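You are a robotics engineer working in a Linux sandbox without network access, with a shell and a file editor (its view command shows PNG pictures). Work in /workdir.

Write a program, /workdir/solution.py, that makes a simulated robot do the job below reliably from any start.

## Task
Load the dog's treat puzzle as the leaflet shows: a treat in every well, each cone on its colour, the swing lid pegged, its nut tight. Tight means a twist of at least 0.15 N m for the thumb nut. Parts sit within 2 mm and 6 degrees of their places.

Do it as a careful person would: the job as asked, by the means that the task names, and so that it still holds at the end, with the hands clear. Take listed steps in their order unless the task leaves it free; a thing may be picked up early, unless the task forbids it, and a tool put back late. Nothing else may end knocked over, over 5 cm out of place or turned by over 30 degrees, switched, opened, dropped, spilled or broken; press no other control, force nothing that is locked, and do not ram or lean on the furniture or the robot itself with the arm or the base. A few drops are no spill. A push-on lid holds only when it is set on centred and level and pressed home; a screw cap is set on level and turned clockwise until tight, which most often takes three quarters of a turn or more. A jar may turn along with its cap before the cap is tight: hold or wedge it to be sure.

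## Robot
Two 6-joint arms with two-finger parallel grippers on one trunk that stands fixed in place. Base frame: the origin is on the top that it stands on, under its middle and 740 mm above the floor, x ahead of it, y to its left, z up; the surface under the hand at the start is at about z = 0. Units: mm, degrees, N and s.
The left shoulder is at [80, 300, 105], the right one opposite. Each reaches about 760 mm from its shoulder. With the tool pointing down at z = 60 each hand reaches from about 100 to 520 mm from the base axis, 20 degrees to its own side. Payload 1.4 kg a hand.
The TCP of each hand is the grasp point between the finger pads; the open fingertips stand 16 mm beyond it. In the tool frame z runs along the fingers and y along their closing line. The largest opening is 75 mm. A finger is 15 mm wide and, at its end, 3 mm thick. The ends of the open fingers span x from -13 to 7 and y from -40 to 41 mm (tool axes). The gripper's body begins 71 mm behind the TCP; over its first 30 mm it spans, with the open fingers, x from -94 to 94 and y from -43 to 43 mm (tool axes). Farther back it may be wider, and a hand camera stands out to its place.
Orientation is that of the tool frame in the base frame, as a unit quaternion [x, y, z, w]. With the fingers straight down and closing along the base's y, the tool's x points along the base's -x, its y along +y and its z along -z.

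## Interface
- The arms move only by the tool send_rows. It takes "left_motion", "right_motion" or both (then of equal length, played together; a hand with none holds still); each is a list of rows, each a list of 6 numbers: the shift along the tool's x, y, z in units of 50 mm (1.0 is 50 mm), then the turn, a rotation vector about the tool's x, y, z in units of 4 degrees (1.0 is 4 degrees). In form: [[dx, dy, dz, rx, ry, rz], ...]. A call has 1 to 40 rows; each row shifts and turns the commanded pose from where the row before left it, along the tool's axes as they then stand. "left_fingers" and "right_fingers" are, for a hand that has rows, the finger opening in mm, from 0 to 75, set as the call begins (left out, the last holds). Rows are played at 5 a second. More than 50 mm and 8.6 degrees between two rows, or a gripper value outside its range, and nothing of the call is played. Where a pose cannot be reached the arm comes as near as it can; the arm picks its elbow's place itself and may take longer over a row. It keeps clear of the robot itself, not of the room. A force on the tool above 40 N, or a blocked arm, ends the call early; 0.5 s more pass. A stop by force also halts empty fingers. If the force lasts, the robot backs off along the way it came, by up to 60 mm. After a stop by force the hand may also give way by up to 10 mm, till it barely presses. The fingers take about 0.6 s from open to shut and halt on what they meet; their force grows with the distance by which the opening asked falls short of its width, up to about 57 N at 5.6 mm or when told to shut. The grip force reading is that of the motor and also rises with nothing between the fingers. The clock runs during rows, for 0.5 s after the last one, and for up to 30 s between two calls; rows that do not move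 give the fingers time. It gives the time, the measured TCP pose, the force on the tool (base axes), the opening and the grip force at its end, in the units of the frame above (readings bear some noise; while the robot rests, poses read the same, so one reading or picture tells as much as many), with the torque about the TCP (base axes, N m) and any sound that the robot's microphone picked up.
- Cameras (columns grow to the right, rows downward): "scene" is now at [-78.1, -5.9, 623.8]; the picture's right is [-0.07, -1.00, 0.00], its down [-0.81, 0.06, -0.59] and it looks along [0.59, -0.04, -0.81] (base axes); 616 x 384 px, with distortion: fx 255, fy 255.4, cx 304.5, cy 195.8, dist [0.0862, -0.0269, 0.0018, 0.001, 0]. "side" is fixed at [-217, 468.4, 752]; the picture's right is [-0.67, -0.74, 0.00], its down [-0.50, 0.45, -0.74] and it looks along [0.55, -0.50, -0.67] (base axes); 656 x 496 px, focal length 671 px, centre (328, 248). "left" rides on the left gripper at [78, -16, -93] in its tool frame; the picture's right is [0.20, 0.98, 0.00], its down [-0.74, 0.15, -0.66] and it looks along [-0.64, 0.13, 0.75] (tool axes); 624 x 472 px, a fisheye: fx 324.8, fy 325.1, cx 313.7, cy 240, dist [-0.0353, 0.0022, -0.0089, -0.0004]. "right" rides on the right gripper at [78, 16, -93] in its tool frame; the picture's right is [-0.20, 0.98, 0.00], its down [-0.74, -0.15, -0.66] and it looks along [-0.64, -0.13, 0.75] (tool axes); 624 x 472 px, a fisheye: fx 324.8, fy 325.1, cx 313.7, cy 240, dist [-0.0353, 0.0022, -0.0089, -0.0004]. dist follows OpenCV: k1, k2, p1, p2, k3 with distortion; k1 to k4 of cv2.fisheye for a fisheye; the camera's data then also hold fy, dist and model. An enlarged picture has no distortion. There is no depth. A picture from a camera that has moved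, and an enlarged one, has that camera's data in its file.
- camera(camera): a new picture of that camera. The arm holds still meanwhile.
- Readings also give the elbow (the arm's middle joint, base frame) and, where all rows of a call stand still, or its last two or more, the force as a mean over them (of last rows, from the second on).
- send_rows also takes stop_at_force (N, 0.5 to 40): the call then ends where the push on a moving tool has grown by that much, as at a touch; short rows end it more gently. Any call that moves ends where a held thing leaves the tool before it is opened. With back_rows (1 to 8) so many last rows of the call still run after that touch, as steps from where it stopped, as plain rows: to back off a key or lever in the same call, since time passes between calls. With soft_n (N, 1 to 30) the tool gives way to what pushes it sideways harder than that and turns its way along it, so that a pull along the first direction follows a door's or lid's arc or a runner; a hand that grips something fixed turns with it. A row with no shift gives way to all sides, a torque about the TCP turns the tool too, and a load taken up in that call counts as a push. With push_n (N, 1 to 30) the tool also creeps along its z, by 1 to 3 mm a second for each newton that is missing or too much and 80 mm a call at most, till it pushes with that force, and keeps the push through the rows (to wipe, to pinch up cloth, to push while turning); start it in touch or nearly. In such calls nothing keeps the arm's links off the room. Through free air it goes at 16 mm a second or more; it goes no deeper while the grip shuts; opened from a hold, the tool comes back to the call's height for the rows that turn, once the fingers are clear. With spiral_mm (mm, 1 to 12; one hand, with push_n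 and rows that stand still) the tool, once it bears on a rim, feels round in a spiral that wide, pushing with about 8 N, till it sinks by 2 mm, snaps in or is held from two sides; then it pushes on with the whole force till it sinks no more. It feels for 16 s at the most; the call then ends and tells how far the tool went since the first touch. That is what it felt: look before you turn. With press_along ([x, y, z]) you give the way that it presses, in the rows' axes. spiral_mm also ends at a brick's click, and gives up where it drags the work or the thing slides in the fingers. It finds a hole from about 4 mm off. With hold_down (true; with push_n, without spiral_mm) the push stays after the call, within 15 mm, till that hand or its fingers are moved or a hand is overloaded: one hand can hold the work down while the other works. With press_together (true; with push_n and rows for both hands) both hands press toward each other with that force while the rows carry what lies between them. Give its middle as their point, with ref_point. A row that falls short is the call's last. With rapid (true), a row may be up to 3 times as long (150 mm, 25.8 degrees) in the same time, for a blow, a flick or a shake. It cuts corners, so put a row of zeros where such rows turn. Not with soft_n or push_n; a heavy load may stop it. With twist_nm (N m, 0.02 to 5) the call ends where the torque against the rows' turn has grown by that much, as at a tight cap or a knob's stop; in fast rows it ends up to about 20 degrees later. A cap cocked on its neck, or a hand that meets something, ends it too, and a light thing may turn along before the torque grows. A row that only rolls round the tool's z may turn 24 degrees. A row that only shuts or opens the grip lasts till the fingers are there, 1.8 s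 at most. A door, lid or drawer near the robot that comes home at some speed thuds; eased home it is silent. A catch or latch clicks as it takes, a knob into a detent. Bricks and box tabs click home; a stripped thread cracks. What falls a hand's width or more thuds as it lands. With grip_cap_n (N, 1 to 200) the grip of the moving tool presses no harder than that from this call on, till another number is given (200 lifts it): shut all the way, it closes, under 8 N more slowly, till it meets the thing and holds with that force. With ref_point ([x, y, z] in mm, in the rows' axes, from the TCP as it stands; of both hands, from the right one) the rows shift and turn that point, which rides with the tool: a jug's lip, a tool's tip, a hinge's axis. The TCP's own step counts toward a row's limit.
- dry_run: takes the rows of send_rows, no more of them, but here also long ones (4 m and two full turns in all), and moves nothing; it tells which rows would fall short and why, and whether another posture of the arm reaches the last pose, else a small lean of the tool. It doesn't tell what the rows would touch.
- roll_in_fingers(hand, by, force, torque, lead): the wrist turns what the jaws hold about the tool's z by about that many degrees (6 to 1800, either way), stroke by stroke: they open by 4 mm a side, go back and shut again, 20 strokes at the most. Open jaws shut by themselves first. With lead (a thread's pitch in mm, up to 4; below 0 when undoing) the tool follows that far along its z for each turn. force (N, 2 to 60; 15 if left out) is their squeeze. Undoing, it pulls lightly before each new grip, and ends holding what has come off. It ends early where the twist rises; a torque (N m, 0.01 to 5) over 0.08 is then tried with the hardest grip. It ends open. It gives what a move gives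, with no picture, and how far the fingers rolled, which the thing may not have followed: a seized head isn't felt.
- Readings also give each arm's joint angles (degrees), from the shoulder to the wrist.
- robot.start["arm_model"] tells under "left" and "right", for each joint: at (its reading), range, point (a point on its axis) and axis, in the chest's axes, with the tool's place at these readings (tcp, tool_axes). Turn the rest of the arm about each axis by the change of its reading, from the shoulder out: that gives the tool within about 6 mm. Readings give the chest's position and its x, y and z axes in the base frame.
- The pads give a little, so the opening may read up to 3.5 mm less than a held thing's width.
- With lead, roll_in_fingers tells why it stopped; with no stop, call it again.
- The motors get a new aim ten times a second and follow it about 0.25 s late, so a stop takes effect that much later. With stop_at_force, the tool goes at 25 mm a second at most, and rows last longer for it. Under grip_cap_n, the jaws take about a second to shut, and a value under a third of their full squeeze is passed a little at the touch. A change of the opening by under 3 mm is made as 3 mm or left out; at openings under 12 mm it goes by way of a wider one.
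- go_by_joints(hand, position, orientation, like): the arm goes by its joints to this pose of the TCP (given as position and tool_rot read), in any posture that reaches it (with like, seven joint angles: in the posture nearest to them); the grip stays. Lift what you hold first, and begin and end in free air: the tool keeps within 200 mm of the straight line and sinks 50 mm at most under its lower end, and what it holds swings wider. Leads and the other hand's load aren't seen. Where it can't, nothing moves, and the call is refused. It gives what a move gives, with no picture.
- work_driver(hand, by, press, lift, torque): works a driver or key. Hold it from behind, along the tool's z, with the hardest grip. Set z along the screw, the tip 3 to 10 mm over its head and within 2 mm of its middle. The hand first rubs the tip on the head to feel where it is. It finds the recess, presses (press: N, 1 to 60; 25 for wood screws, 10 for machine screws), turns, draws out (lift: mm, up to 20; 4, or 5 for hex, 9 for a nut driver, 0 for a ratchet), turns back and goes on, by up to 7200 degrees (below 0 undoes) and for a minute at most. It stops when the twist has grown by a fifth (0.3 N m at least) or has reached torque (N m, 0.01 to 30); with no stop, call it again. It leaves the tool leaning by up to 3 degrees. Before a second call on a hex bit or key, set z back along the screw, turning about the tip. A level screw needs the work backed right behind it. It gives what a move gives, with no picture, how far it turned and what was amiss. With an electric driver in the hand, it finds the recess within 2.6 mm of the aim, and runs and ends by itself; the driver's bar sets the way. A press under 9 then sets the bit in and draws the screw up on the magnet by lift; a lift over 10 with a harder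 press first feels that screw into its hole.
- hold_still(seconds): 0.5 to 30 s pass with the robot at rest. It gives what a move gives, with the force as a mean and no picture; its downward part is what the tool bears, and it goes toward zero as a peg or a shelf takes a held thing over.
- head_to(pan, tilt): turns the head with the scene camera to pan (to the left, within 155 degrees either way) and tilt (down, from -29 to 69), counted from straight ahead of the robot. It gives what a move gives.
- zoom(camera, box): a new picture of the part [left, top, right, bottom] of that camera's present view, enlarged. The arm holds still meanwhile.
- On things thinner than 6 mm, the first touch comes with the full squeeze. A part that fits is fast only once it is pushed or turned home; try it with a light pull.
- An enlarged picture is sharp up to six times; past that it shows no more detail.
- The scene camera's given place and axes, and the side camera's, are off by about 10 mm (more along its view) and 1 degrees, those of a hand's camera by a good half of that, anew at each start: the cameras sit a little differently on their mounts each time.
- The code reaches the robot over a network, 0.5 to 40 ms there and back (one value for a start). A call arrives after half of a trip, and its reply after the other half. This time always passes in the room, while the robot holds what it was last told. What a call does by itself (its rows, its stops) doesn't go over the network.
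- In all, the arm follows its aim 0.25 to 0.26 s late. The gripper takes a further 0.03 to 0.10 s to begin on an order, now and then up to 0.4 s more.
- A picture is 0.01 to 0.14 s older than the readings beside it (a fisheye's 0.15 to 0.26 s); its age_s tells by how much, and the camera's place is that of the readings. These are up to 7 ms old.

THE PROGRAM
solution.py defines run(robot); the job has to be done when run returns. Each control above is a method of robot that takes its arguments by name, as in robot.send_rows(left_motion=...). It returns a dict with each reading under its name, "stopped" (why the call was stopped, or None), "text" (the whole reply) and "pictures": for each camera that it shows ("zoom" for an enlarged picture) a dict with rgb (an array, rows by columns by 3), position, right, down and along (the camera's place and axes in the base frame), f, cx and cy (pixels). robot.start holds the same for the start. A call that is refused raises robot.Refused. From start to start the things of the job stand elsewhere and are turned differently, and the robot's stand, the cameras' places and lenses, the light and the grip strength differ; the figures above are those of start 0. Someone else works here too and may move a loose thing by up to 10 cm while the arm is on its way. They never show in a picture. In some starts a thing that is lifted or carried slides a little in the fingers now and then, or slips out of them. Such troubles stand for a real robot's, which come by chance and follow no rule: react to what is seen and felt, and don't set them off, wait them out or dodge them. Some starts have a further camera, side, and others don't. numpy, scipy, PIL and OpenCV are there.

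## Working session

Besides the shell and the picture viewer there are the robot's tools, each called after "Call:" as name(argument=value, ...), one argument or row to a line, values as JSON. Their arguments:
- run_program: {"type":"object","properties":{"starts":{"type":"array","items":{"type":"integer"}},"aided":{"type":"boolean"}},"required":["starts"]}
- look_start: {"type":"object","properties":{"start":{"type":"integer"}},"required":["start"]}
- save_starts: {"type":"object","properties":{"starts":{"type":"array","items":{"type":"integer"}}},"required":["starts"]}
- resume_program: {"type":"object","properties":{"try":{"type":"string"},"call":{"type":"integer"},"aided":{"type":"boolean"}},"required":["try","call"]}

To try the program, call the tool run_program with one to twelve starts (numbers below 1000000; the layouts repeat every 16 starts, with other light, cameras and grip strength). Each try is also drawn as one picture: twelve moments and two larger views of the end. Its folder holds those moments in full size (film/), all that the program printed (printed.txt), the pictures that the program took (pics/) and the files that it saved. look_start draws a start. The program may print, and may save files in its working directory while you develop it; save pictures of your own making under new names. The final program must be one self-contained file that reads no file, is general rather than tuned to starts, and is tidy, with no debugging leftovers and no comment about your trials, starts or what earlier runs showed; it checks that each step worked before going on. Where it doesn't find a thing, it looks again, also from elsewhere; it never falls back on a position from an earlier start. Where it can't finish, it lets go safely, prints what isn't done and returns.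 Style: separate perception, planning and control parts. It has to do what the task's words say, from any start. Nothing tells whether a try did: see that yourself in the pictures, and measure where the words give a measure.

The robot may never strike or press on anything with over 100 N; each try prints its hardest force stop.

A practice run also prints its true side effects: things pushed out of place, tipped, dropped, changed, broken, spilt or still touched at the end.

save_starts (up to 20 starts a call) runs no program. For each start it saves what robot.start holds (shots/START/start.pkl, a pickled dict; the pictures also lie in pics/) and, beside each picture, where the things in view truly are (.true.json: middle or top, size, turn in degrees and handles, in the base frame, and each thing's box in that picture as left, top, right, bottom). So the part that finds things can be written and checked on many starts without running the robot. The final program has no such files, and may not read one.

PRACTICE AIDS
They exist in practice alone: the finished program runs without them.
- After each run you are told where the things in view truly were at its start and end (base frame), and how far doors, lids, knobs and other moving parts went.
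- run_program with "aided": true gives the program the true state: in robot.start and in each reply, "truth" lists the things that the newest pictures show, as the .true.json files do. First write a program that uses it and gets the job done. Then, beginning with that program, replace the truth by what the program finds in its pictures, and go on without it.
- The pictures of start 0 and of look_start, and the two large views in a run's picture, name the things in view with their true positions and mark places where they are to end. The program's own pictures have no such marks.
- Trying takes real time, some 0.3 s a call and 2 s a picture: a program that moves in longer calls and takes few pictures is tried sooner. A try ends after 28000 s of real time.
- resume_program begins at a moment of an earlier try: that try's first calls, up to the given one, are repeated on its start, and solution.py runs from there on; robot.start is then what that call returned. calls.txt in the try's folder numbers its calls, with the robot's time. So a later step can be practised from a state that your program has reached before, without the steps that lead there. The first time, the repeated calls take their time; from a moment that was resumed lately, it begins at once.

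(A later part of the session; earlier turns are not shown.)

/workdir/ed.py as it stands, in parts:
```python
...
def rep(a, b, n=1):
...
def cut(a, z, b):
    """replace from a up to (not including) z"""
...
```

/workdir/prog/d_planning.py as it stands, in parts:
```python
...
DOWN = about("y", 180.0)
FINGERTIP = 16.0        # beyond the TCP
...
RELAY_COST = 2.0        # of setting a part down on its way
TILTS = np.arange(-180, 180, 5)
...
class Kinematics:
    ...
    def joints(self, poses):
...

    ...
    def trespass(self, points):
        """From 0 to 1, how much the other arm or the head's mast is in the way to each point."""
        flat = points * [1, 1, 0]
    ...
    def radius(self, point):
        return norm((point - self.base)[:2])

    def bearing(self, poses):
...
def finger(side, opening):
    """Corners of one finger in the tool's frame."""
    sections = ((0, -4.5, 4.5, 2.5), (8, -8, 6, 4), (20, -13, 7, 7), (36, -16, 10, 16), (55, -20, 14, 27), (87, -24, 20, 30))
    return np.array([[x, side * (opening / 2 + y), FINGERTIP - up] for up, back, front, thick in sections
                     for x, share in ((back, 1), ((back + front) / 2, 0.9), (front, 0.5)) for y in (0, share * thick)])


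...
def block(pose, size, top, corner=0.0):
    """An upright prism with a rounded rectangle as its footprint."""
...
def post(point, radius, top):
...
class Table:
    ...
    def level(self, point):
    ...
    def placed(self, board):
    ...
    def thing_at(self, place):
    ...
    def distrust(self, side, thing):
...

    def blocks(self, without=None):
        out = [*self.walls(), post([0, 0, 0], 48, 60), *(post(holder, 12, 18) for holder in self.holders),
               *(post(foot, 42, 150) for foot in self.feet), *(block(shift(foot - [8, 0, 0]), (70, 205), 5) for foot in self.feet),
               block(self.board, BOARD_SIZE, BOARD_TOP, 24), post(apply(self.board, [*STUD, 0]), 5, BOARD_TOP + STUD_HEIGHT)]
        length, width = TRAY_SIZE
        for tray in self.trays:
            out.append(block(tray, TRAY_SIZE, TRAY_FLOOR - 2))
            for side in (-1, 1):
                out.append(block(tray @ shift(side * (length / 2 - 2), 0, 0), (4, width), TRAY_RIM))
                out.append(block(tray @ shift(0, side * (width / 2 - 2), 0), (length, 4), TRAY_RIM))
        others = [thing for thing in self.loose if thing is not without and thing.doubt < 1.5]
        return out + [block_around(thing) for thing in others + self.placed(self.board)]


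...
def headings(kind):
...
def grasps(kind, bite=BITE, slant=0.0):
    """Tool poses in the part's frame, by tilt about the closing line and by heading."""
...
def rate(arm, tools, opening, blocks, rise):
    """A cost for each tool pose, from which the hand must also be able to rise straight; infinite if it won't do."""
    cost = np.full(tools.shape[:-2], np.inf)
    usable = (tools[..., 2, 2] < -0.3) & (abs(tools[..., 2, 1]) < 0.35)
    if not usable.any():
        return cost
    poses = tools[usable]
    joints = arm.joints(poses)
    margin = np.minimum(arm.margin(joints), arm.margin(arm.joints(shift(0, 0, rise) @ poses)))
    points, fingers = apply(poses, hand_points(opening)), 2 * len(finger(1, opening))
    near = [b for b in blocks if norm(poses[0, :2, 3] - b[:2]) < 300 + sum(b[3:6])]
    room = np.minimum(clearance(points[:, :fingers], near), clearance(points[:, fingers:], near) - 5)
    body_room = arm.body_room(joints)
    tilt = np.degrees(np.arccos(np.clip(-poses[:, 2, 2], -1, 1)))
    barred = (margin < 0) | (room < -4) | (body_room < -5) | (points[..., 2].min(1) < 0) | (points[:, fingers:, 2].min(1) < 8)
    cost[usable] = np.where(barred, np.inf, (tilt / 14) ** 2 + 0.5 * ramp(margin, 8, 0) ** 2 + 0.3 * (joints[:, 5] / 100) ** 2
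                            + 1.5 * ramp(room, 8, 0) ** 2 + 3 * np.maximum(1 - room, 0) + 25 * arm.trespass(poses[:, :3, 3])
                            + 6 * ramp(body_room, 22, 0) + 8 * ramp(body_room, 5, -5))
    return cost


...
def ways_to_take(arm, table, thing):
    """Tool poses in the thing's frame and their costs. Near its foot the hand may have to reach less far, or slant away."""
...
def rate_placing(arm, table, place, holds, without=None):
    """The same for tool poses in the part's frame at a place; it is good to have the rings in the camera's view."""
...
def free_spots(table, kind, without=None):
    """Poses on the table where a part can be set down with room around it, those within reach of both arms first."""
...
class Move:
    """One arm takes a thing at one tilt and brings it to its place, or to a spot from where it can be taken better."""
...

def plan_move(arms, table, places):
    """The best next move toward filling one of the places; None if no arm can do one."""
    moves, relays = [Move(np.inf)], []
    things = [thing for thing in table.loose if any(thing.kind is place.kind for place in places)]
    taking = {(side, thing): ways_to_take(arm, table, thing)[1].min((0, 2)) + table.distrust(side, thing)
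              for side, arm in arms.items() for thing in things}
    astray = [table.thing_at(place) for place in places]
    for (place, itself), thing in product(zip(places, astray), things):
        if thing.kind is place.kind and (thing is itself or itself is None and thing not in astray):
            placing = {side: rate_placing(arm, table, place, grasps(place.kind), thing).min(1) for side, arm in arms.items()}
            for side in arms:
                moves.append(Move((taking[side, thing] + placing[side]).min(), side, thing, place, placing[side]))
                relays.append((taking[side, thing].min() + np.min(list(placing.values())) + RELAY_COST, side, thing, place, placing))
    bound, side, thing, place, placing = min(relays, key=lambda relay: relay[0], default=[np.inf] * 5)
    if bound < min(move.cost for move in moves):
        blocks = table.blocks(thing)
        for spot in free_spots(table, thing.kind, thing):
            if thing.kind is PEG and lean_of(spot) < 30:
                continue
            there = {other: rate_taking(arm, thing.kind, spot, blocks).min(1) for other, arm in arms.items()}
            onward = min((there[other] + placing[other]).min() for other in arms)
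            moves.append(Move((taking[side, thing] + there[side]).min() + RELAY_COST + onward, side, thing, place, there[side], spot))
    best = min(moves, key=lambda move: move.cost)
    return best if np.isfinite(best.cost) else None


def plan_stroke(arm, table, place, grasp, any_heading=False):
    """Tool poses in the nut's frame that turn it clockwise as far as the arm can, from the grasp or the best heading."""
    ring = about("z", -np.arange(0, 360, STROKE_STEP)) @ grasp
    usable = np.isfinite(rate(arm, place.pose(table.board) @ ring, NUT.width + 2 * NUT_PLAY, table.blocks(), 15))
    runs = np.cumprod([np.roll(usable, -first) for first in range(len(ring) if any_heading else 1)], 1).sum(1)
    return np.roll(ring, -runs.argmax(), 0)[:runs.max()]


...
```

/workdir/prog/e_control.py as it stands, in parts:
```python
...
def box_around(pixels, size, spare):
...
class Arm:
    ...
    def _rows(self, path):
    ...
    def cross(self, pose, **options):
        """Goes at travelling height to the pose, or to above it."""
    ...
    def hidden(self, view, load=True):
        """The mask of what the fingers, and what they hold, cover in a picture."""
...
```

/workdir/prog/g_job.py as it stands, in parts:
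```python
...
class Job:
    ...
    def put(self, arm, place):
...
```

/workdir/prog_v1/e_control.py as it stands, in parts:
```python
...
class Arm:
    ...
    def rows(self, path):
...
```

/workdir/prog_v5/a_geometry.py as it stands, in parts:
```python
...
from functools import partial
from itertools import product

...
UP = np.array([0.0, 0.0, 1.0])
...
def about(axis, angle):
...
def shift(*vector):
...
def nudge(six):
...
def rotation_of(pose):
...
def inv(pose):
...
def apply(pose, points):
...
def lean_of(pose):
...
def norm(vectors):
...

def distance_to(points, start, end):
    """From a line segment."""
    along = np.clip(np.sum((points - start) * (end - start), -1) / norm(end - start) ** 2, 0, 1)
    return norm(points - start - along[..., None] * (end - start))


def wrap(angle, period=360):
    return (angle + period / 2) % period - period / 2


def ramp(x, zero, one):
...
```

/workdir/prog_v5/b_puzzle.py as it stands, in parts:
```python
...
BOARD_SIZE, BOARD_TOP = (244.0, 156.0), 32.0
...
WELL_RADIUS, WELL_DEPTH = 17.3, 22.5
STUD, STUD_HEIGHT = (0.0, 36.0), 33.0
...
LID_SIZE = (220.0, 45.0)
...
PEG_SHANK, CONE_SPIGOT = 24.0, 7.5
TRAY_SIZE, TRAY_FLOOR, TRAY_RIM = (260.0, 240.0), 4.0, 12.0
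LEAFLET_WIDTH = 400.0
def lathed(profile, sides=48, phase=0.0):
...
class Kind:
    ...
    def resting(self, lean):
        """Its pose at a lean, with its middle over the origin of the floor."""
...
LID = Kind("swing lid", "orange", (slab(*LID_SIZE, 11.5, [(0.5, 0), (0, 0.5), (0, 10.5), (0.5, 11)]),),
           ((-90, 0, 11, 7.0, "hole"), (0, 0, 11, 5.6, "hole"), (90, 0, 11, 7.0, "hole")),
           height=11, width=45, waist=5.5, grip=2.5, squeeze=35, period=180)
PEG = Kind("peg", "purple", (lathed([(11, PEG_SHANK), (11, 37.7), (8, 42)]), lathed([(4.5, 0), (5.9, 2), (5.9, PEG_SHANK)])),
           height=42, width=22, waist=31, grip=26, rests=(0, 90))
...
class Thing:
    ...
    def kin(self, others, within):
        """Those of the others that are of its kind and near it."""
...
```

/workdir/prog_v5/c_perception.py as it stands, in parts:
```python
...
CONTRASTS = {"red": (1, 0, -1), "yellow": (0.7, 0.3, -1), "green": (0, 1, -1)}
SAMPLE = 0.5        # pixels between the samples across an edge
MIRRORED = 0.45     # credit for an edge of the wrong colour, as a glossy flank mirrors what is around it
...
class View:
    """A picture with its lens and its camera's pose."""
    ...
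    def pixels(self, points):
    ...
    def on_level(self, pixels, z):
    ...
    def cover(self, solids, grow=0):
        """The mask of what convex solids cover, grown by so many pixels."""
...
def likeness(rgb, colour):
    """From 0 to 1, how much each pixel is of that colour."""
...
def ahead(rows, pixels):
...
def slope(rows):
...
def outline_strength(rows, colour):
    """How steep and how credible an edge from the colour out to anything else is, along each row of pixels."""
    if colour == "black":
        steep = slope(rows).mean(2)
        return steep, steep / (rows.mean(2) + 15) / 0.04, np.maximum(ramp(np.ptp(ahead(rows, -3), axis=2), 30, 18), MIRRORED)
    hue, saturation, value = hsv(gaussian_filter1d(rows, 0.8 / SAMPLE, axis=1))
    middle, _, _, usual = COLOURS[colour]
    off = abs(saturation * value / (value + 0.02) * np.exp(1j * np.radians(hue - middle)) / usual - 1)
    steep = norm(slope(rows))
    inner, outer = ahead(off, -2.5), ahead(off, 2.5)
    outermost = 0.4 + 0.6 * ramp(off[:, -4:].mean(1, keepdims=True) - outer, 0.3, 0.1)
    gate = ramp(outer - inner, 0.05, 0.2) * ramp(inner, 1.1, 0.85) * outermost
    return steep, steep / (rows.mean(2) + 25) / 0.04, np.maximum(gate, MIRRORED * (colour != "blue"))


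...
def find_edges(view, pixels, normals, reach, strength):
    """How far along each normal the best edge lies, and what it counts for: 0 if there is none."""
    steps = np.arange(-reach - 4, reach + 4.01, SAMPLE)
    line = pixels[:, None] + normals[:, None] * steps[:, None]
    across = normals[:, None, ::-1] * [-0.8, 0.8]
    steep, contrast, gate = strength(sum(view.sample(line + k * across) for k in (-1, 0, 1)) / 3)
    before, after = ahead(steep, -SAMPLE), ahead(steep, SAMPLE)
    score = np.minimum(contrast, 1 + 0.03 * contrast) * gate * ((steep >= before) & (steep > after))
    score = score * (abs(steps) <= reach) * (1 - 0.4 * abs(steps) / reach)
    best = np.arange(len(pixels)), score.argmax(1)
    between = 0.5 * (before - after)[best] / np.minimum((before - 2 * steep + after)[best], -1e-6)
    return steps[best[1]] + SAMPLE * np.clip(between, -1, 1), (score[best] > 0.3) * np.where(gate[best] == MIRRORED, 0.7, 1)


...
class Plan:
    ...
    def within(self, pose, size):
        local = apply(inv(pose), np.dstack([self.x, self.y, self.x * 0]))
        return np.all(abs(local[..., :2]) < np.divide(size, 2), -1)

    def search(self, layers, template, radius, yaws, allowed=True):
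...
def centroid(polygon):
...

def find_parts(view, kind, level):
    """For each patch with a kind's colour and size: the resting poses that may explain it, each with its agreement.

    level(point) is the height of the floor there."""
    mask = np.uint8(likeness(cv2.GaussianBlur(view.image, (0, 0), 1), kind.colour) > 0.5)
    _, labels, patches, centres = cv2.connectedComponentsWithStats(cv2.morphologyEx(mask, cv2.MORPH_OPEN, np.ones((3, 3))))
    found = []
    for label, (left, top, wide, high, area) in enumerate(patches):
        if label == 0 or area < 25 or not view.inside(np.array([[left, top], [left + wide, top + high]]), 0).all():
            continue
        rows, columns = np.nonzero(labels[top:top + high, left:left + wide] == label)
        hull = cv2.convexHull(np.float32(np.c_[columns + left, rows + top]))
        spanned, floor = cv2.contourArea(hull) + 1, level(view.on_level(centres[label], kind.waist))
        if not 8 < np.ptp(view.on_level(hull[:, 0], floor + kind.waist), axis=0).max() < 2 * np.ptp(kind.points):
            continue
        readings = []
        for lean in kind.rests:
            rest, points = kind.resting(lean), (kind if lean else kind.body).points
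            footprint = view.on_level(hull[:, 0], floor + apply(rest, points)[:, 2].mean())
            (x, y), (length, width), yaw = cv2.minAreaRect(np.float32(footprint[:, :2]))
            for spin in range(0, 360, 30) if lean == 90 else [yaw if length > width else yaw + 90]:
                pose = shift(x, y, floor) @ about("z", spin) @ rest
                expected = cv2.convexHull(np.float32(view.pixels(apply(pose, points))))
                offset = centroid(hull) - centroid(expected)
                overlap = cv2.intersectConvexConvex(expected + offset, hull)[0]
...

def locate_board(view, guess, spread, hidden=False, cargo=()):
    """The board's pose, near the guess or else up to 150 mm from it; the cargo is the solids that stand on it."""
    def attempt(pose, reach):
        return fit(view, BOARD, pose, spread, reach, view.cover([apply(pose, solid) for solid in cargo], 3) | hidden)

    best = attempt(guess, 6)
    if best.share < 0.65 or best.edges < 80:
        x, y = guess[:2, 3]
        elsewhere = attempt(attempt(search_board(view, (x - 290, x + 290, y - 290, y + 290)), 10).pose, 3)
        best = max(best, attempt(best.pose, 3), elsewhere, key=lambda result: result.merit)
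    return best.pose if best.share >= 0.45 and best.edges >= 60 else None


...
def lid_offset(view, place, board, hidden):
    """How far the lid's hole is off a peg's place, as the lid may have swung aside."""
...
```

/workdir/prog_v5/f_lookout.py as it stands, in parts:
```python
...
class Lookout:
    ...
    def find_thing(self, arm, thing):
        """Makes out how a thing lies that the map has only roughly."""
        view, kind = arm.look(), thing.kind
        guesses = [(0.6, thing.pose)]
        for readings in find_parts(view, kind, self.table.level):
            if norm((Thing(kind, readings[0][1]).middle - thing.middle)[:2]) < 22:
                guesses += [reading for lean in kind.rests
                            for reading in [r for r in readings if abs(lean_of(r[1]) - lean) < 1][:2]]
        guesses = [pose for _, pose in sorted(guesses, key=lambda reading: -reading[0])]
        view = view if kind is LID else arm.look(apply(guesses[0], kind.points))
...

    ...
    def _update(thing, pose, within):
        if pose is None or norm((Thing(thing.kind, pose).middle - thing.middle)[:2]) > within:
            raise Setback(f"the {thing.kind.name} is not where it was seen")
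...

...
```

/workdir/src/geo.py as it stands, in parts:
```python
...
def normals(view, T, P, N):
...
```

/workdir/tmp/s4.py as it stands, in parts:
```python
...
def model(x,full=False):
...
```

View /workdir/runs/045_start29/film.png

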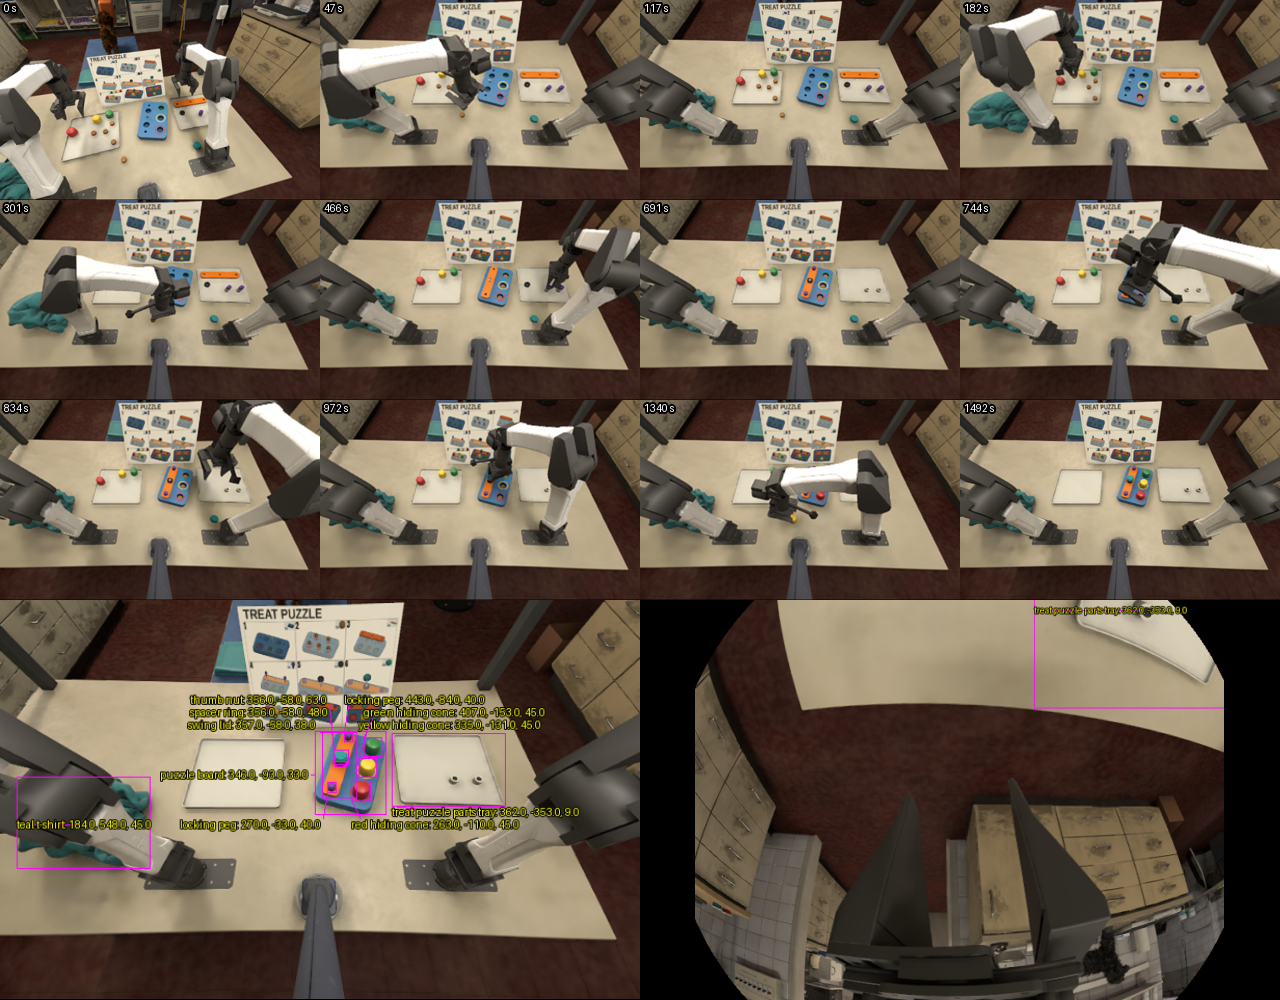

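```bash
cd /workdir; cp -r prog prog_v6; cat ed.py; awk 'length > 120 {print FILENAME":"FNR": "length}' prog/*.py | wc -l; awk 'length > 120 {print FILENAME":"FNR":"$0}' prog/*.py; python3 -m pyflakes --version; python3 -m black --version; python3 --version
```

```text
import glob
def rep(a, b, n=1):
    hits = [p for p in glob.glob('/workdir/prog/*.py') + ['/workdir/devtail.py'] if a in open(p).read()]
    assert len(hits) == 1, (len(hits), a)
    s = open(hits[0]).read(); assert n == 0 or s.count(a) == n, (s.count(a), a)
    open(hits[0], 'w').write(s.replace(a, b))
def cut(a, z, b):
    """replace from a up to (not including) z"""
    hits = [p for p in glob.glob('/workdir/prog/*.py') if a in open(p).read()]
    assert len(hits) == 1, (len(hits), a)
    s = open(hits[0]).read(); assert s.count(a) == 1, a
    i = s.index(a); j = s.index(z, i + len(a)) if z else len(s)
    open(hits[0], 'w').write(s[:i] + b + s[j:])
47
prog/a_geometry.py:23:    out[..., :3, :3] = Rotation.from_rotvec(vector.reshape(-1, 3), degrees=True).as_matrix().reshape(out[..., :3, :3].shape)
prog/b_puzzle.py:68:PEG = Kind("peg", "purple", (lathed([(11, PEG_SHANK), (11, 37.7), (8, 42)]), lathed([(4.5, 0), (5.9, 2), (5.9, PEG_SHANK)])),
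prog/b_puzzle.py:108:        return [other for other in others if other.kind is self.kind and norm((other.middle - self.middle)[:2]) < within]
prog/c_perception.py:118:        return steep, steep / (rows.mean(2) + 15) / 0.04, np.maximum(ramp(np.ptp(ahead(rows, -3), axis=2), 30, 18), MIRRORED)
prog/c_perception.py:136:        steep, inner = -slope(rows @ np.float32(CONTRASTS[feature])), np.maximum(likeness(rows, feature), 0.6 * (1 - like))
prog/c_perception.py:151:    return steps[best[1]] + SAMPLE * np.clip(between, -1, 1), (score[best] > 0.3) * np.where(gate[best] == MIRRORED, 0.7, 1)
prog/c_perception.py:204:            found.append(np.c_[points[0, seen], pixels[seen] + offset[:, None] * normals[seen], normals[seen], worth][worth > 0])
prog/c_perception.py:233:            return np.sum((view.pixels(apply(pivot @ nudge(x) @ local, found[:, :3])) - found[:, 3:5]) * found[:, 5:7], 1)
prog/c_perception.py:275:            score = sum(cv2.matchTemplate(layer, np.float32(weight), cv2.TM_CCORR) for layer, weight in zip(layers, weights))
prog/c_perception.py:286:    pale = (1 - blue) * ramp(plan.image[..., 0], 50, 90) * ramp(np.ptp(plan.image, axis=2) / (plan.image.max(2) + 1), 0.5, 0.4)
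prog/c_perception.py:340:    _, labels, patches, centres = cv2.connectedComponentsWithStats(cv2.morphologyEx(mask, cv2.MORPH_OPEN, np.ones((3, 3))))
prog/c_perception.py:360:                pose = shift(np.subtract(*view.on_level([centroid(hull), centroid(expected)], floor + kind.waist))) @ pose
prog/c_perception.py:415:    mouth, rim, around = (view.cover([apply(place.pose(board, 0), lathed([(WELL_RADIUS + more, 0)]))]) for more in (0, 1.5, 4.5))
prog/d_planning.py:21:HAND_BULK = np.array([[77, -19, -109, 54], [-7, 46, -60, 54], [-7, -46, -60, 54], [-49, 21, -86, 80], [-49, -21, -86, 80]])
prog/d_planning.py:98:        return np.maximum(ramp(norm(flat - self.base * [1, -1, 1]), 190, 110), ramp(distance_to(0 * UP, self.base, flat), 90, 70))
prog/d_planning.py:128:            tips = apply(inv(mount @ self.camera_slip), [[4 + x[18], side * (39.3 + x[19]), FINGERTIP] for side in (-1, 1)])
prog/d_planning.py:129:            return np.r_[(np.c_[error[:, :3, 3], rotation_of(error)] / noise).ravel(), np.cross(tips, tip_rays).ravel() / 0.2]
prog/d_planning.py:139:    sections = ((0, -4.5, 4.5, 2.5), (8, -8, 6, 4), (20, -13, 7, 7), (36, -16, 10, 16), (55, -20, 14, 27), (87, -24, 20, 30))
prog/d_planning.py:191:        surfaces = [(thing.pose, LID_SIZE, BOARD_TOP + LID.height) for thing in self.placed(self.board) if thing.kind is LID]
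prog/d_planning.py:193:        return next((z for pose, size, z in surfaces if np.all(abs(apply(inv(pose), point)[:2]) < np.divide(size, 2))), 0.0)
prog/d_planning.py:213:        if min(norm((thing.middle - foot)[:2]) for foot in [*self.feet, 0 * UP]) < 62 or thing.kin(self.placed(self.board), 26):
prog/d_planning.py:231:        return [post([0, 0, 0], 28, 900), *(block(self.leaflet @ shift(150 + 0.42 * z, 0, 0), (300, LEAFLET_WIDTH + 30), z + 30)
prog/d_planning.py:236:               *(post(foot, 42, 150) for foot in self.feet), *(block(shift(foot - [8, 0, 0]), (70, 205), 5) for foot in self.feet),
prog/d_planning.py:237:               block(self.board, BOARD_SIZE, BOARD_TOP, 24), post(apply(self.board, [*STUD, 0]), 5, BOARD_TOP + STUD_HEIGHT)]
prog/d_planning.py:257:    tips = np.c_[-bite * np.sin(tilt), 0 * tilt, kind.waist + (kind.grip - kind.waist) * np.cos(tilt) + 3 * np.sin(2 * abs(tilt))]
prog/d_planning.py:259:    return headings(kind)[None] @ (shift(tips) @ about("x", slant) @ about("y", TILTS) @ DOWN @ shift(0, 0, -FINGERTIP))[:, None]
prog/d_planning.py:276:    barred = (margin < 0) | (room < -4) | (body_room < -5) | (points[..., 2].min(1) < 0) | (points[:, fingers:, 2].min(1) < 8)
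prog/d_planning.py:277:    cost[usable] = np.where(barred, np.inf, (tilt / 14) ** 2 + 0.5 * ramp(margin, 8, 0) ** 2 + 0.3 * (joints[:, 5] / 100) ** 2
prog/d_planning.py:278:                            + 1.5 * ramp(room, 8, 0) ** 2 + 3 * np.maximum(1 - room, 0) + 25 * arm.trespass(poses[:, :3, 3])
prog/d_planning.py:288:    """Tool poses in the thing's frame and their costs. Near its foot the hand may have to reach less far, or slant away."""
prog/d_planning.py:309:    """Tool poses by spot and heading with their costs. If the fingers stick out below the part, it has to drop a little."""
prog/d_planning.py:364:            placing = {side: rate_placing(arm, table, place, grasps(place.kind), thing).min(1) for side, arm in arms.items()}
prog/d_planning.py:367:                relays.append((taking[side, thing].min() + np.min(list(placing.values())) + RELAY_COST, side, thing, place, placing))
prog/d_planning.py:376:            moves.append(Move((taking[side, thing] + there[side]).min() + RELAY_COST + onward, side, thing, place, there[side], spot))
prog/d_planning.py:382:    """Tool poses in the nut's frame that turn it clockwise as far as the arm can, from the grasp or the best heading."""
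prog/d_planning.py:422:        joints = np.vstack([np.linspace(a, b, 2 + int(abs(b - a).max() / 5))[1:] for a, b in zip(stations, stations[1:])])
prog/d_planning.py:433:    """A tool pose from which the hand's camera looks steeply down on a point. Near the foot the wrist has to bend aside."""
prog/d_planning.py:441:    """Tool poses from which the hand's camera sees all around the arm, and into the nook that its foot hides from the head."""
prog/e_control.py:7:MOST_TRIM = 1.5         # by which a joint can sag under its command; beyond that, the command is not what it is taken for
prog/e_control.py:130:        A further push tells that from friction. It steers against drift in free air, which ends at free_to above the pose."""
prog/e_control.py:169:        return "fall short" not in self.robot.dry_run(**{self.side + "_motion": self._rows(path + self.trim).tolist()})["text"]
prog/e_control.py:192:        """The index of the most promising tool pose to which the robot's own body leaves a way, if possible with some to spare."""
prog/e_control.py:235:        """Turns on through a stroke, bearing down so that the work does not turn along. True if the torque is reached."""
prog/e_control.py:254:            pixels = self.lens.pixels(apply(self.lens.pose @ inv(self.pose @ self.mount @ self.model.camera_slip), points))
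prog/e_control.py:255:            view = View(self.robot.zoom(camera=self.side, box=box_around(pixels, self.lens.size, 25))["pictures"]["zoom"])
prog/f_lookout.py:7:TILES = [[[x, y, 0] for x in xs for y in ys] for xs in ((-30, 300), (220, 560)) for ys in ((-620, -130), (-240, 260), (150, 640))]
prog/f_lookout.py:149:        return place.pose(board, 0), lid_offset(view, place, board, arm.hidden(view)) if place.kind is PEG else np.zeros(3)
Python 3.13.15
python3.13: No module named pyflakes
python3.13: No module named black
```

```bash
cd /workdir; cat prog/[a-z]_*.py > tmp/all.py; python3 - <<'E'
import ast,re,collections
src=open('/workdir/tmp/all.py').read()
t=ast.parse(src)
names=set()
for n in ast.walk(t):
    if isinstance(n,(ast.FunctionDef,ast.ClassDef)): names.add(n.name)
    if isinstance(n,ast.Name) and isinstance(n.ctx,ast.Store): names.add(n.id)
    if isinstance(n,ast.Attribute) and isinstance(n.ctx,ast.Store): names.add(n.attr)
    if isinstance(n,ast.alias): names.add(n.asname or n.name)
    if isinstance(n,ast.arg): names.add(n.arg)
used=collections.Counter()
for n in ast.walk(t):
    if isinstance(n,ast.Name) and isinstance(n.ctx,ast.Load): used[n.id]+=1
    if isinstance(n,ast.Attribute) and isinstance(n.ctx,ast.Load): used[n.attr]+=1
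print([n for n in names if not used[n]])
# per-function unused locals / args
for f in ast.walk(t):
    if isinstance(f,ast.FunctionDef):
        st={n.id for n in ast.walk(f) if isinstance(n,ast.Name) and isinstance(n.ctx,ast.Store)}|{a.arg for a in f.args.args}
        ld={n.id for n in ast.walk(f) if isinstance(n,ast.Name) and isinstance(n.ctx,ast.Load)}
        u=st-ld-{'_','self'}
        if u: print(f.name,u)
E
```

```text
['__init__', '_']
```

```bash
cd /workdir; cat > tmp/tidy.py <<'E'
from ed import rep, cut
rep('''    out[..., :3, :3] = Rotation.from_rotvec(vector.reshape(-1, 3), degrees=True).as_matrix().reshape(out[..., :3, :3].shape)
''', '''    matrices = Rotation.from_rotvec(vector.reshape(-1, 3), degrees=True).as_matrix()
    out[..., :3, :3] = matrices.reshape(vector.shape[:-1] + (3, 3))
''')
rep('''PEG = Kind("peg", "purple", (lathed([(11, PEG_SHANK), (11, 37.7), (8, 42)]), lathed([(4.5, 0), (5.9, 2), (5.9, PEG_SHANK)])),
''', '''PEG = Kind("peg", "purple",
           (lathed([(11, PEG_SHANK), (11, 37.7), (8, 42)]), lathed([(4.5, 0), (5.9, 2), (5.9, PEG_SHANK)])),
''')
rep('''        return [other for other in others if other.kind is self.kind and norm((other.middle - self.middle)[:2]) < within]
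''', '''        return [other for other in others if other.kind is self.kind and apart(other.middle, self.middle) < within]
''')
rep('''def distance_to(points, start, end):''', '''def apart(point, other):
    """The distance between two points as seen from above."""
    return norm((point - other)[:2])


def distance_to(points, start, end):''')
rep('''        return norm((point - self.base)[:2])
''', '''        return apart(point, self.base)
''')
rep('''            if norm((Thing(kind, readings[0][1]).middle - thing.middle)[:2]) < 22:''', '''            if apart(Thing(kind, readings[0][1]).middle, thing.middle) < 22:''')
rep('''        if pose is None or norm((Thing(thing.kind, pose).middle - thing.middle)[:2]) > within:''', '''        if pose is None or apart(Thing(thing.kind, pose).middle, thing.middle) > within:''')
rep('''        steep = slope(rows).mean(2)
        return steep, steep / (rows.mean(2) + 15) / 0.04, np.maximum(ramp(np.ptp(ahead(rows, -3), axis=2), 30, 18), MIRRORED)
''', '''        steep, colourless = slope(rows).mean(2), ramp(np.ptp(ahead(rows, -3), axis=2), 30, 18)
        return steep, steep / (rows.mean(2) + 15) / 0.04, np.maximum(colourless, MIRRORED)
''')
rep('''        steep, inner = -slope(rows @ np.float32(CONTRASTS[feature])), np.maximum(likeness(rows, feature), 0.6 * (1 - like))
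''', '''        steep = -slope(rows @ np.float32(CONTRASTS[feature]))
        inner = np.maximum(likeness(rows, feature), 0.6 * (1 - like))
''')
rep('''    between = 0.5 * (before - after)[best] / np.minimum((before - 2 * steep + after)[best], -1e-6)
    return steps[best[1]] + SAMPLE * np.clip(between, -1, 1), (score[best] > 0.3) * np.where(gate[best] == MIRRORED, 0.7, 1)
''', '''    peak = 0.5 * (before - after)[best] / np.minimum((before - 2 * steep + after)[best], -1e-6)
    worth = (score[best] > 0.3) * np.where(gate[best] == MIRRORED, 0.7, 1)
    return steps[best[1]] + SAMPLE * np.clip(peak, -1, 1), worth
''')
rep('''            found.append(np.c_[points[0, seen], pixels[seen] + offset[:, None] * normals[seen], normals[seen], worth][worth > 0])
''', '''            edges = pixels[seen] + offset[:, None] * normals[seen]
            found.append(np.c_[points[0, seen], edges, normals[seen], worth][worth > 0])
''')
rep('''            return np.sum((view.pixels(apply(pivot @ nudge(x) @ local, found[:, :3])) - found[:, 3:5]) * found[:, 5:7], 1)
''', '''            expected = view.pixels(apply(pivot @ nudge(x) @ local, found[:, :3]))
            return np.sum((expected - found[:, 3:5]) * found[:, 5:7], 1)
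''')
rep('''            score = sum(cv2.matchTemplate(layer, np.float32(weight), cv2.TM_CCORR) for layer, weight in zip(layers, weights))
''', '''            score = sum(cv2.matchTemplate(layer, np.float32(weight), cv2.TM_CCORR)
                        for layer, weight in zip(layers, weights))
''')
rep('''    pale = (1 - blue) * ramp(plan.image[..., 0], 50, 90) * ramp(np.ptp(plan.image, axis=2) / (plan.image.max(2) + 1), 0.5, 0.4)
''', '''    saturation = np.ptp(plan.image, axis=2) / (plan.image.max(2) + 1)
    pale = (1 - blue) * ramp(plan.image[..., 0], 50, 90) * ramp(saturation, 0.5, 0.4)
''')
rep('''    _, labels, patches, centres = cv2.connectedComponentsWithStats(cv2.morphologyEx(mask, cv2.MORPH_OPEN, np.ones((3, 3))))
''', '''    mask = cv2.morphologyEx(mask, cv2.MORPH_OPEN, np.ones((3, 3)))
    _, labels, patches, centres = cv2.connectedComponentsWithStats(mask)
''')
cut('''        readings = []
        for lean in kind.rests:''', '''def locate_board(''', '''        readings = explain_patch(view, kind, hull, min(1, area / spanned), floor)
        if readings[0][0] > 0.4:
            found.append(readings)
    return found


''')
rep('''def find_parts(view, kind, level):
    """For each patch with a kind's colour and size: the resting poses that may explain it, each with its agreement.
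''', '''def explain_patch(view, kind, hull, fullness, floor):
    """(agreement, pose) for each way in which a part may rest within the hull of a patch, the likeliest first."""
    readings, spanned = [], cv2.contourArea(hull) + 1
    for lean in kind.rests:
        rest, points = kind.resting(lean), (kind if lean else kind.body).points
        footprint = view.on_level(hull[:, 0], floor + apply(rest, points)[:, 2].mean())
        (x, y), (length, width), yaw = cv2.minAreaRect(np.float32(footprint[:, :2]))
        for spin in range(0, 360, 30) if lean == 90 else [yaw if length > width else yaw + 90]:
            pose = shift(x, y, floor) @ about("z", spin) @ rest
            expected = cv2.convexHull(np.float32(view.pixels(apply(pose, points))))
            overlap = cv2.intersectConvexConvex(expected + (centroid(hull) - centroid(expected)), hull)[0]
            agreement = overlap / (spanned + cv2.contourArea(expected) - overlap) * fullness
            seen, guessed = view.on_level([centroid(hull), centroid(expected)], floor + kind.waist)
            readings.append((agreement - 0.1 * bool(lean), shift(seen - guessed) @ pose))
    return sorted(readings, key=lambda reading: -reading[0])


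def find_parts(view, kind, level):
    """For each patch with a kind's colour and size, the readings that may explain it.
''')
rep('''        spanned, floor = cv2.contourArea(hull) + 1, level(view.on_level(centres[label], kind.waist))
''', '''        floor = level(view.on_level(centres[label], kind.waist))
''')
rep('''min(1, area / spanned), floor)''', '''min(1, area / (cv2.contourArea(hull) + 1)), floor)''')
rep('''    mouth, rim, around = (view.cover([apply(place.pose(board, 0), lathed([(WELL_RADIUS + more, 0)]))]) for more in (0, 1.5, 4.5))
''', '''    mouth, rim, around = (view.cover([apply(place.pose(board, 0), lathed([(WELL_RADIUS + more, 0)]))])
                          for more in (0, 1.5, 4.5))
''')
rep('''HAND_BULK = np.array([[77, -19, -109, 54], [-7, 46, -60, 54], [-7, -46, -60, 54], [-49, 21, -86, 80], [-49, -21, -86, 80]])
''', '''HAND_BULK = np.array([[77, -19, -109, 54], [-7, 46, -60, 54], [-7, -46, -60, 54],
                      [-49, 21, -86, 80], [-49, -21, -86, 80]])
# Sections of a finger: the distance from its tip, its back and front along the tool's x, and its thickness
FINGER = ((0, -4.5, 4.5, 2.5), (8, -8, 6, 4), (20, -13, 7, 7), (36, -16, 10, 16), (55, -20, 14, 27), (87, -24, 20, 30))
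''')
rep('''    sections = ((0, -4.5, 4.5, 2.5), (8, -8, 6, 4), (20, -13, 7, 7), (36, -16, 10, 16), (55, -20, 14, 27), (87, -24, 20, 30))
''', '')
rep('''thick in sections''', '''thick in FINGER''')
rep('''        return np.maximum(ramp(norm(flat - self.base * [1, -1, 1]), 190, 110), ramp(distance_to(0 * UP, self.base, flat), 90, 70))
''', '''        other_arm, mast = norm(flat - self.base * [1, -1, 1]), distance_to(0 * UP, self.base, flat)
        return np.maximum(ramp(other_arm, 190, 110), ramp(mast, 90, 70))
''')
rep('''            tips = apply(inv(mount @ self.camera_slip), [[4 + x[18], side * (39.3 + x[19]), FINGERTIP] for side in (-1, 1)])
            return np.r_[(np.c_[error[:, :3, 3], rotation_of(error)] / noise).ravel(), np.cross(tips, tip_rays).ravel() / 0.2]
''', '''            tips = [[4 + x[18], side * (39.3 + x[19]), FINGERTIP] for side in (-1, 1)]
            off_rays = np.cross(apply(inv(mount @ self.camera_slip), tips), tip_rays)
            return np.r_[(np.c_[error[:, :3, 3], rotation_of(error)] / noise).ravel(), off_rays.ravel() / 0.2]
''')
rep('''        surfaces = [(thing.pose, LID_SIZE, BOARD_TOP + LID.height) for thing in self.placed(self.board) if thing.kind is LID]
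        surfaces += [(self.board, BOARD_SIZE, BOARD_TOP), *((tray, TRAY_SIZE, TRAY_FLOOR) for tray in self.trays)]
        return next((z for pose, size, z in surfaces if np.all(abs(apply(inv(pose), point)[:2]) < np.divide(size, 2))), 0.0)
''', '''        """The height of what lies under a point."""
        lids = [thing.pose for thing in self.placed(self.board) if thing.kind is LID]
        surfaces = [*((lid, LID_SIZE, BOARD_TOP + LID.height) for lid in lids), (self.board, BOARD_SIZE, BOARD_TOP),
                    *((tray, TRAY_SIZE, TRAY_FLOOR) for tray in self.trays)]
        return next((z for pose, size, z in surfaces if in_rectangle(point, pose, size)), 0.0)
''')
rep('''        local = apply(inv(pose), np.dstack([self.x, self.y, self.x * 0]))
        return np.all(abs(local[..., :2]) < np.divide(size, 2), -1)
''', '''        return in_rectangle(np.dstack([self.x, self.y, self.x * 0]), pose, size)
''')
rep('''def wrap(angle, period=360):''', '''def in_rectangle(points, pose, size):
    return np.all(abs(apply(inv(pose), points)[..., :2]) < np.divide(size, 2), -1)


def wrap(angle, period=360):''')
rep('''        if min(norm((thing.middle - foot)[:2]) for foot in [*self.feet, 0 * UP]) < 62 or thing.kin(self.placed(self.board), 26):
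            return
''', '''        if min(apart(thing.middle, foot) for foot in [*self.feet, 0 * UP]) < 62:
            return
        if thing.kin(self.placed(self.board), 26):
            return
''')
rep('''        return [post([0, 0, 0], 28, 900), *(block(self.leaflet @ shift(150 + 0.42 * z, 0, 0), (300, LEAFLET_WIDTH + 30), z + 30)
                                            for z in range(0, 270, 30))]
''', '''        leaflet = [block(self.leaflet @ shift(150 + 0.42 * z, 0, 0), (300, LEAFLET_WIDTH + 30), z + 30)
                   for z in range(0, 270, 30)]
        return [post([0, 0, 0], 28, 900), *leaflet]
''')
rep('''               *(post(foot, 42, 150) for foot in self.feet), *(block(shift(foot - [8, 0, 0]), (70, 205), 5) for foot in self.feet),
               block(self.board, BOARD_SIZE, BOARD_TOP, 24), post(apply(self.board, [*STUD, 0]), 5, BOARD_TOP + STUD_HEIGHT)]
''', '''               block(self.board, BOARD_SIZE, BOARD_TOP, 24),
               post(apply(self.board, [*STUD, 0]), 5, BOARD_TOP + STUD_HEIGHT)]
        for foot in self.feet:
            out += [post(foot, 42, 150), block(shift(foot - [8, 0, 0]), (70, 205), 5)]
''')
rep('''    def blocks(self, without=None):
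''', '''    def blocks(self, without=None):
        """All that stands on the table."""
''')
rep('''    tips = np.c_[-bite * np.sin(tilt), 0 * tilt, kind.waist + (kind.grip - kind.waist) * np.cos(tilt) + 3 * np.sin(2 * abs(tilt))]
    tips[:, 2] += kind.width / 4 * abs(np.radians(slant))
    return headings(kind)[None] @ (shift(tips) @ about("x", slant) @ about("y", TILTS) @ DOWN @ shift(0, 0, -FINGERTIP))[:, None]
''', '''    height = kind.waist + (kind.grip - kind.waist) * np.cos(tilt) + 3 * np.sin(2 * abs(tilt))
    tips = np.c_[-bite * np.sin(tilt), 0 * tilt, height + kind.width / 4 * abs(np.radians(slant))]
    tilted = shift(tips) @ about("x", slant) @ about("y", TILTS) @ DOWN @ shift(0, 0, -FINGERTIP)
    return headings(kind)[None] @ tilted[:, None]
''')
cut('''    barred = (margin < 0)''', '''    return cost


def rate_taking''', '''    too_low = (points[..., 2].min(1) < 0) | (points[:, fingers:, 2].min(1) < 8)
    awkward = (tilt / 14) ** 2 + 0.5 * ramp(margin, 8, 0) ** 2 + 0.3 * (joints[:, 5] / 100) ** 2
    near_things = 1.5 * ramp(room, 8, 0) ** 2 + 3 * np.maximum(1 - room, 0)
    near_robot = 25 * arm.trespass(poses[:, :3, 3]) + 6 * ramp(body_room, 22, 0) + 8 * ramp(body_room, 5, -5)
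    barred = (margin < 0) | (room < -4) | (body_room < -5) | too_low
    cost[usable] = np.where(barred, np.inf, awkward + near_things + near_robot)
''')
rep('''    """Tool poses in the thing's frame and their costs. Near its foot the hand may have to reach less far, or slant away."""''',
    '''    """Tool poses in the thing's frame and their costs. Near its foot the hand may reach less far, or slant away."""''')
rep('''    """Tool poses by spot and heading with their costs. If the fingers stick out below the part, it has to drop a little."""''',
    '''    """Tool poses by spot and heading with their costs. If the fingers stick out below the part, it drops a little."""''')
cut('''def plan_move(arms, table, places):''', '''def plan_stroke(''', '''def plan_relays(arms, table, side, thing, place, taking, placing):
    """The moves with which one arm sets a thing down on its way, costed with the best way on from there."""
    blocks = table.blocks(thing)
    for spot in free_spots(table, thing.kind, thing):
        if thing.kind is PEG and lean_of(spot) < 30:
            continue
        there = {other: rate_taking(arm, thing.kind, spot, blocks).min(1) for other, arm in arms.items()}
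        onward = min((there[other] + placing[other]).min() for other in arms)
        yield Move((taking + there[side]).min() + RELAY_COST + onward, side, thing, place, there[side], spot)


def plan_move(arms, table, places):
    """The best next move toward filling one of the places; None if no arm can do one."""
    moves, relay, relay_bound = [Move(np.inf)], None, np.inf
    things = [thing for thing in table.loose if any(thing.kind is place.kind for place in places)]
    takings = {(side, thing): ways_to_take(arm, table, thing)[1].min((0, 2)) + table.distrust(side, thing)
               for side, arm in arms.items() for thing in things}
    astray = [table.thing_at(place) for place in places]
    for (place, itself), thing in product(zip(places, astray), things):
        if thing.kind is place.kind and (thing is itself or itself is None and thing not in astray):
            placing = {side: rate_placing(arm, table, place, grasps(place.kind), thing).min(1)
                       for side, arm in arms.items()}
            for side in arms:
                taking = takings[side, thing]
                moves.append(Move((taking + placing[side]).min(), side, thing, place, placing[side]))
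                bound = taking.min() + np.min(list(placing.values())) + RELAY_COST
                if bound < relay_bound:
                    relay, relay_bound = (side, thing, place, taking, placing), bound
    if relay_bound < min(move.cost for move in moves):
        moves += plan_relays(arms, table, *relay)
    best = min(moves, key=lambda move: move.cost)
    return best if np.isfinite(best.cost) else None


''')
rep('''    """Tool poses in the nut's frame that turn it clockwise as far as the arm can, from the grasp or the best heading."""''',
    '''    """Tool poses in the nut's frame that turn it clockwise as far as can be, from the grasp or the best heading."""''')
rep('''        joints = np.vstack([np.linspace(a, b, 2 + int(abs(b - a).max() / 5))[1:] for a, b in zip(stations, stations[1:])])
''', '''        joints = np.vstack([np.linspace(a, b, 2 + int(abs(b - a).max() / 5))[1:] for a, b in pairwise(stations)])
''')
rep('from itertools import product', 'from itertools import pairwise, product')
rep('''    """A tool pose from which the hand's camera looks steeply down on a point. Near the foot the wrist has to bend aside."""''',
    '''    """A tool pose from which the hand's camera looks steeply down on a point. Near the foot the wrist bends aside."""''')
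rep('''    """Tool poses from which the hand's camera sees all around the arm, and into the nook that its foot hides from the head."""''',
    '''    """Tool poses from which the hand's camera sees all around the arm, and what its foot hides from the head."""''')
rep('''# by which a joint can sag under its command; beyond that, the command is not what it is taken for''', '''# by which a joint can sag under its command''')
rep('''        A further push tells that from friction. It steers against drift in free air, which ends at free_to above the pose."""''',
    '''        A further push tells that from friction. It steers against drift in free air, down to free_to over the pose."""''')
rep('''        return "fall short" not in self.robot.dry_run(**{self.side + "_motion": self._rows(path + self.trim).tolist()})["text"]
''', '''        reply = self.robot.dry_run(**{self.side + "_motion": self._rows(path + self.trim).tolist()})
        return "fall short" not in reply["text"]
''')
rep('''        """The index of the most promising tool pose to which the robot's own body leaves a way, if possible with some to spare."""''',
    '''        """The index of the most promising tool pose to which the robot's body leaves a way, best with some to spare."""''')
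rep('''        """Turns on through a stroke, bearing down so that the work does not turn along. True if the torque is reached."""''',
    '''        """Turns on through a stroke, bearing down so that the board stays put. True if the torque is reached."""''')
rep('''            pixels = self.lens.pixels(apply(self.lens.pose @ inv(self.pose @ self.mount @ self.model.camera_slip), points))
            view = View(self.robot.zoom(camera=self.side, box=box_around(pixels, self.lens.size, 25))["pictures"]["zoom"])
''', '''            camera = self.pose @ self.mount @ self.model.camera_slip
            box = box_around(self.lens.pixels(apply(self.lens.pose @ inv(camera), points)), self.lens.size, 25)
            view = View(self.robot.zoom(camera=self.side, box=box)["pictures"]["zoom"])
''')
rep('''TILES = [[[x, y, 0] for x in xs for y in ys] for xs in ((-30, 300), (220, 560)) for ys in ((-620, -130), (-240, 260), (150, 640))]
''', '''TILES = [[[x, y, 0] for x in xs for y in ys]
         for xs in ((-30, 300), (220, 560)) for ys in ((-620, -130), (-240, 260), (150, 640))]
''')
rep('''        return place.pose(board, 0), lid_offset(view, place, board, arm.hidden(view)) if place.kind is PEG else np.zeros(3)
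''', '''        aside = lid_offset(view, place, board, arm.hidden(view)) if place.kind is PEG else np.zeros(3)
        return place.pose(board, 0), aside
''')
E
PYTHONPATH=.:$PYTHONPATH python3 tmp/tidy.py && awk 'length > 120 {print FILENAME":"FNR":"$0}' prog/*.py; cat dev.py
```

```text
import zlib, glob, json, pickle, sys, time
from PIL import Image
for _f in sorted(glob.glob('/workdir/prog/[a-z]_*.py')): exec(compile(open(_f).read(), _f, 'exec'))
np.set_printoptions(precision=2, suppress=True, linewidth=170)
def load(path):
    d = json.load(open(path + '.json')); d['rgb'] = np.array(Image.open(path + '.png').convert('RGB')); return View(d)
def dots(im, px, c, r=0):
    for p in np.reshape(px, (-1, 2)):
        if np.abs(p).max() < 5000: cv2.circle(im, tuple(np.round(p).astype(int).tolist()), r, c, -1)
def rect(T, size, n=40):
    t = np.linspace(-1, 1, n); o = np.ones(n)
    return apply(T, np.c_[np.r_[t, t, o, -o] * size[0] / 2, np.r_[o, -o, t, t] * size[1] / 2, np.zeros(4 * n)])
def sheet(ims, cols, name='tmp/m.png'):
    h = max(i.shape[0] for i in ims); w = max(i.shape[1] for i in ims); rows = -(-len(ims) // cols)
    out = np.zeros((rows * h, cols * w, 3), np.uint8)
    for k, i in enumerate(ims): out[k // cols * h:k // cols * h + i.shape[0], k % cols * w:k % cols * w + i.shape[1]] = i
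    Image.fromarray(out).save(name)
NAMES = {'round dog treat': 'treat', 'locking peg': 'peg', 'spacer ring': 'spacer', 'red hiding cone': 'red cone', 'green hiding cone': 'green cone', 'yellow hiding cone': 'yellow cone'}
KIND = {k.name: k for k in PARTS + (BOARD,)}
def fitview(run, f):
    v = load(picfile(run, f['call'])); v.pose = f['cam']; return v
def picfile(run, call):
    C = [int(l.split()[0]) for l in open(run + '/calls.txt') if l.split()[-1] in ('camera', 'zoom')]
    P = sorted((p[:-4] for p in glob.glob(run + '/pics/*.png') if '/000_' not in p), key=lambda p: int(p.split('/')[-1].split('_')[0]))
    return P[C[-len(P):].index(call)]
def fithidden(v, f): return None if f['hidden'] is None else np.unpackbits(np.frombuffer(zlib.decompress(f['hidden']),np.uint8))[:v.size.prod()].reshape(v.size[::-1]) > 0
def overlay(run, f, size=400, pose=None, crop=True):
    v = fitview(run, f); k = KIND[f['kind']]; k = replace(k, solids=k.solids[:f.get('nsolids', 9)]); pose = f['pose'] if pose is None else pose; hid = fithidden(v, f)
    pts = [circle(*c[:4])[0] for c in k.circles] + ([outline(v, pose, k.solids)[0]] if k.solids else [])
    px = v.pixels(apply(pose, np.vstack(pts))); im = np.clip(255 * (v.image / 255) ** .8, 0, 255).astype(np.uint8)
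    c = np.clip((px.min(0) + px.max(0)) / 2, 0, v.size); h = min(max(np.ptp(px, axis=0).max() * .85, 30), 312) if crop else 312
    if not crop: c = v.size / 2
    s = size / (2 * h); M = np.float32([[s, 0, size / 2 - s * c[0]], [0, s, size / 2 - s * c[1]]])
    im = cv2.warpAffine(im, M, (size, size), flags=cv2.INTER_CUBIC)
    if hid is not None:
        m = cv2.warpAffine(np.uint8(hid), M, (size, size)); im[(m > 0) & (cv2.erode(m, np.ones((3, 3))) == 0)] = (90, 90, 0)
    found, n = match_edges(v, k, pose, 3, hid)
    dots(im, (px - c) * s + size / 2, (255, 255, 255)); dots(im, (found[:, 3:5] - c) * s + size / 2, (0, 255, 0), 1)
    cv2.putText(im, '%d %s %.2f' % (f['call'], f['kind'], f['share']), (4, 14), 0, .45, (255, 255, 0), 1); return im
def fits(run): return pickle.load(open(run + '/fits.pkl', 'rb'))
def show(run, calls, cols=4, size=380, kind=None, crop=True):
    F = fits(run); ims = []
    for c in calls:
        c_f = [f for f in F if f['call'] == c and (kind is None or f['kind'] == kind)]
        c_f = [f for f in c_f if f['kind'] == c_f[-1]['kind']]
        ims.append(overlay(run, max(c_f, key=lambda f: f['share'] * f['edges']), size, crop=crop))
    sheet(ims, cols)
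import io
def ck(run, n):
    class R: Refused = RuntimeError
    class In(pickle.Unpickler):
        def persistent_load(s, p): return KIND[p[1]] if p[0] == 'kind' else R() if p[0] == 'robot' else globals()[p[1]] if p[0] == 'class' else np.zeros(p[1], np.float32)
    job = In(open("runs/%s/ck_%d.pkl" % (run, n), "rb")).load()[0]
    for m in job.body.models.values(): m.outward = np.sign(m.base[1])
    return job
def cks(run): return sorted(int(p.split('_')[-1][:-4]) for p in glob.glob('runs/%s/ck_*.pkl' % run))
```

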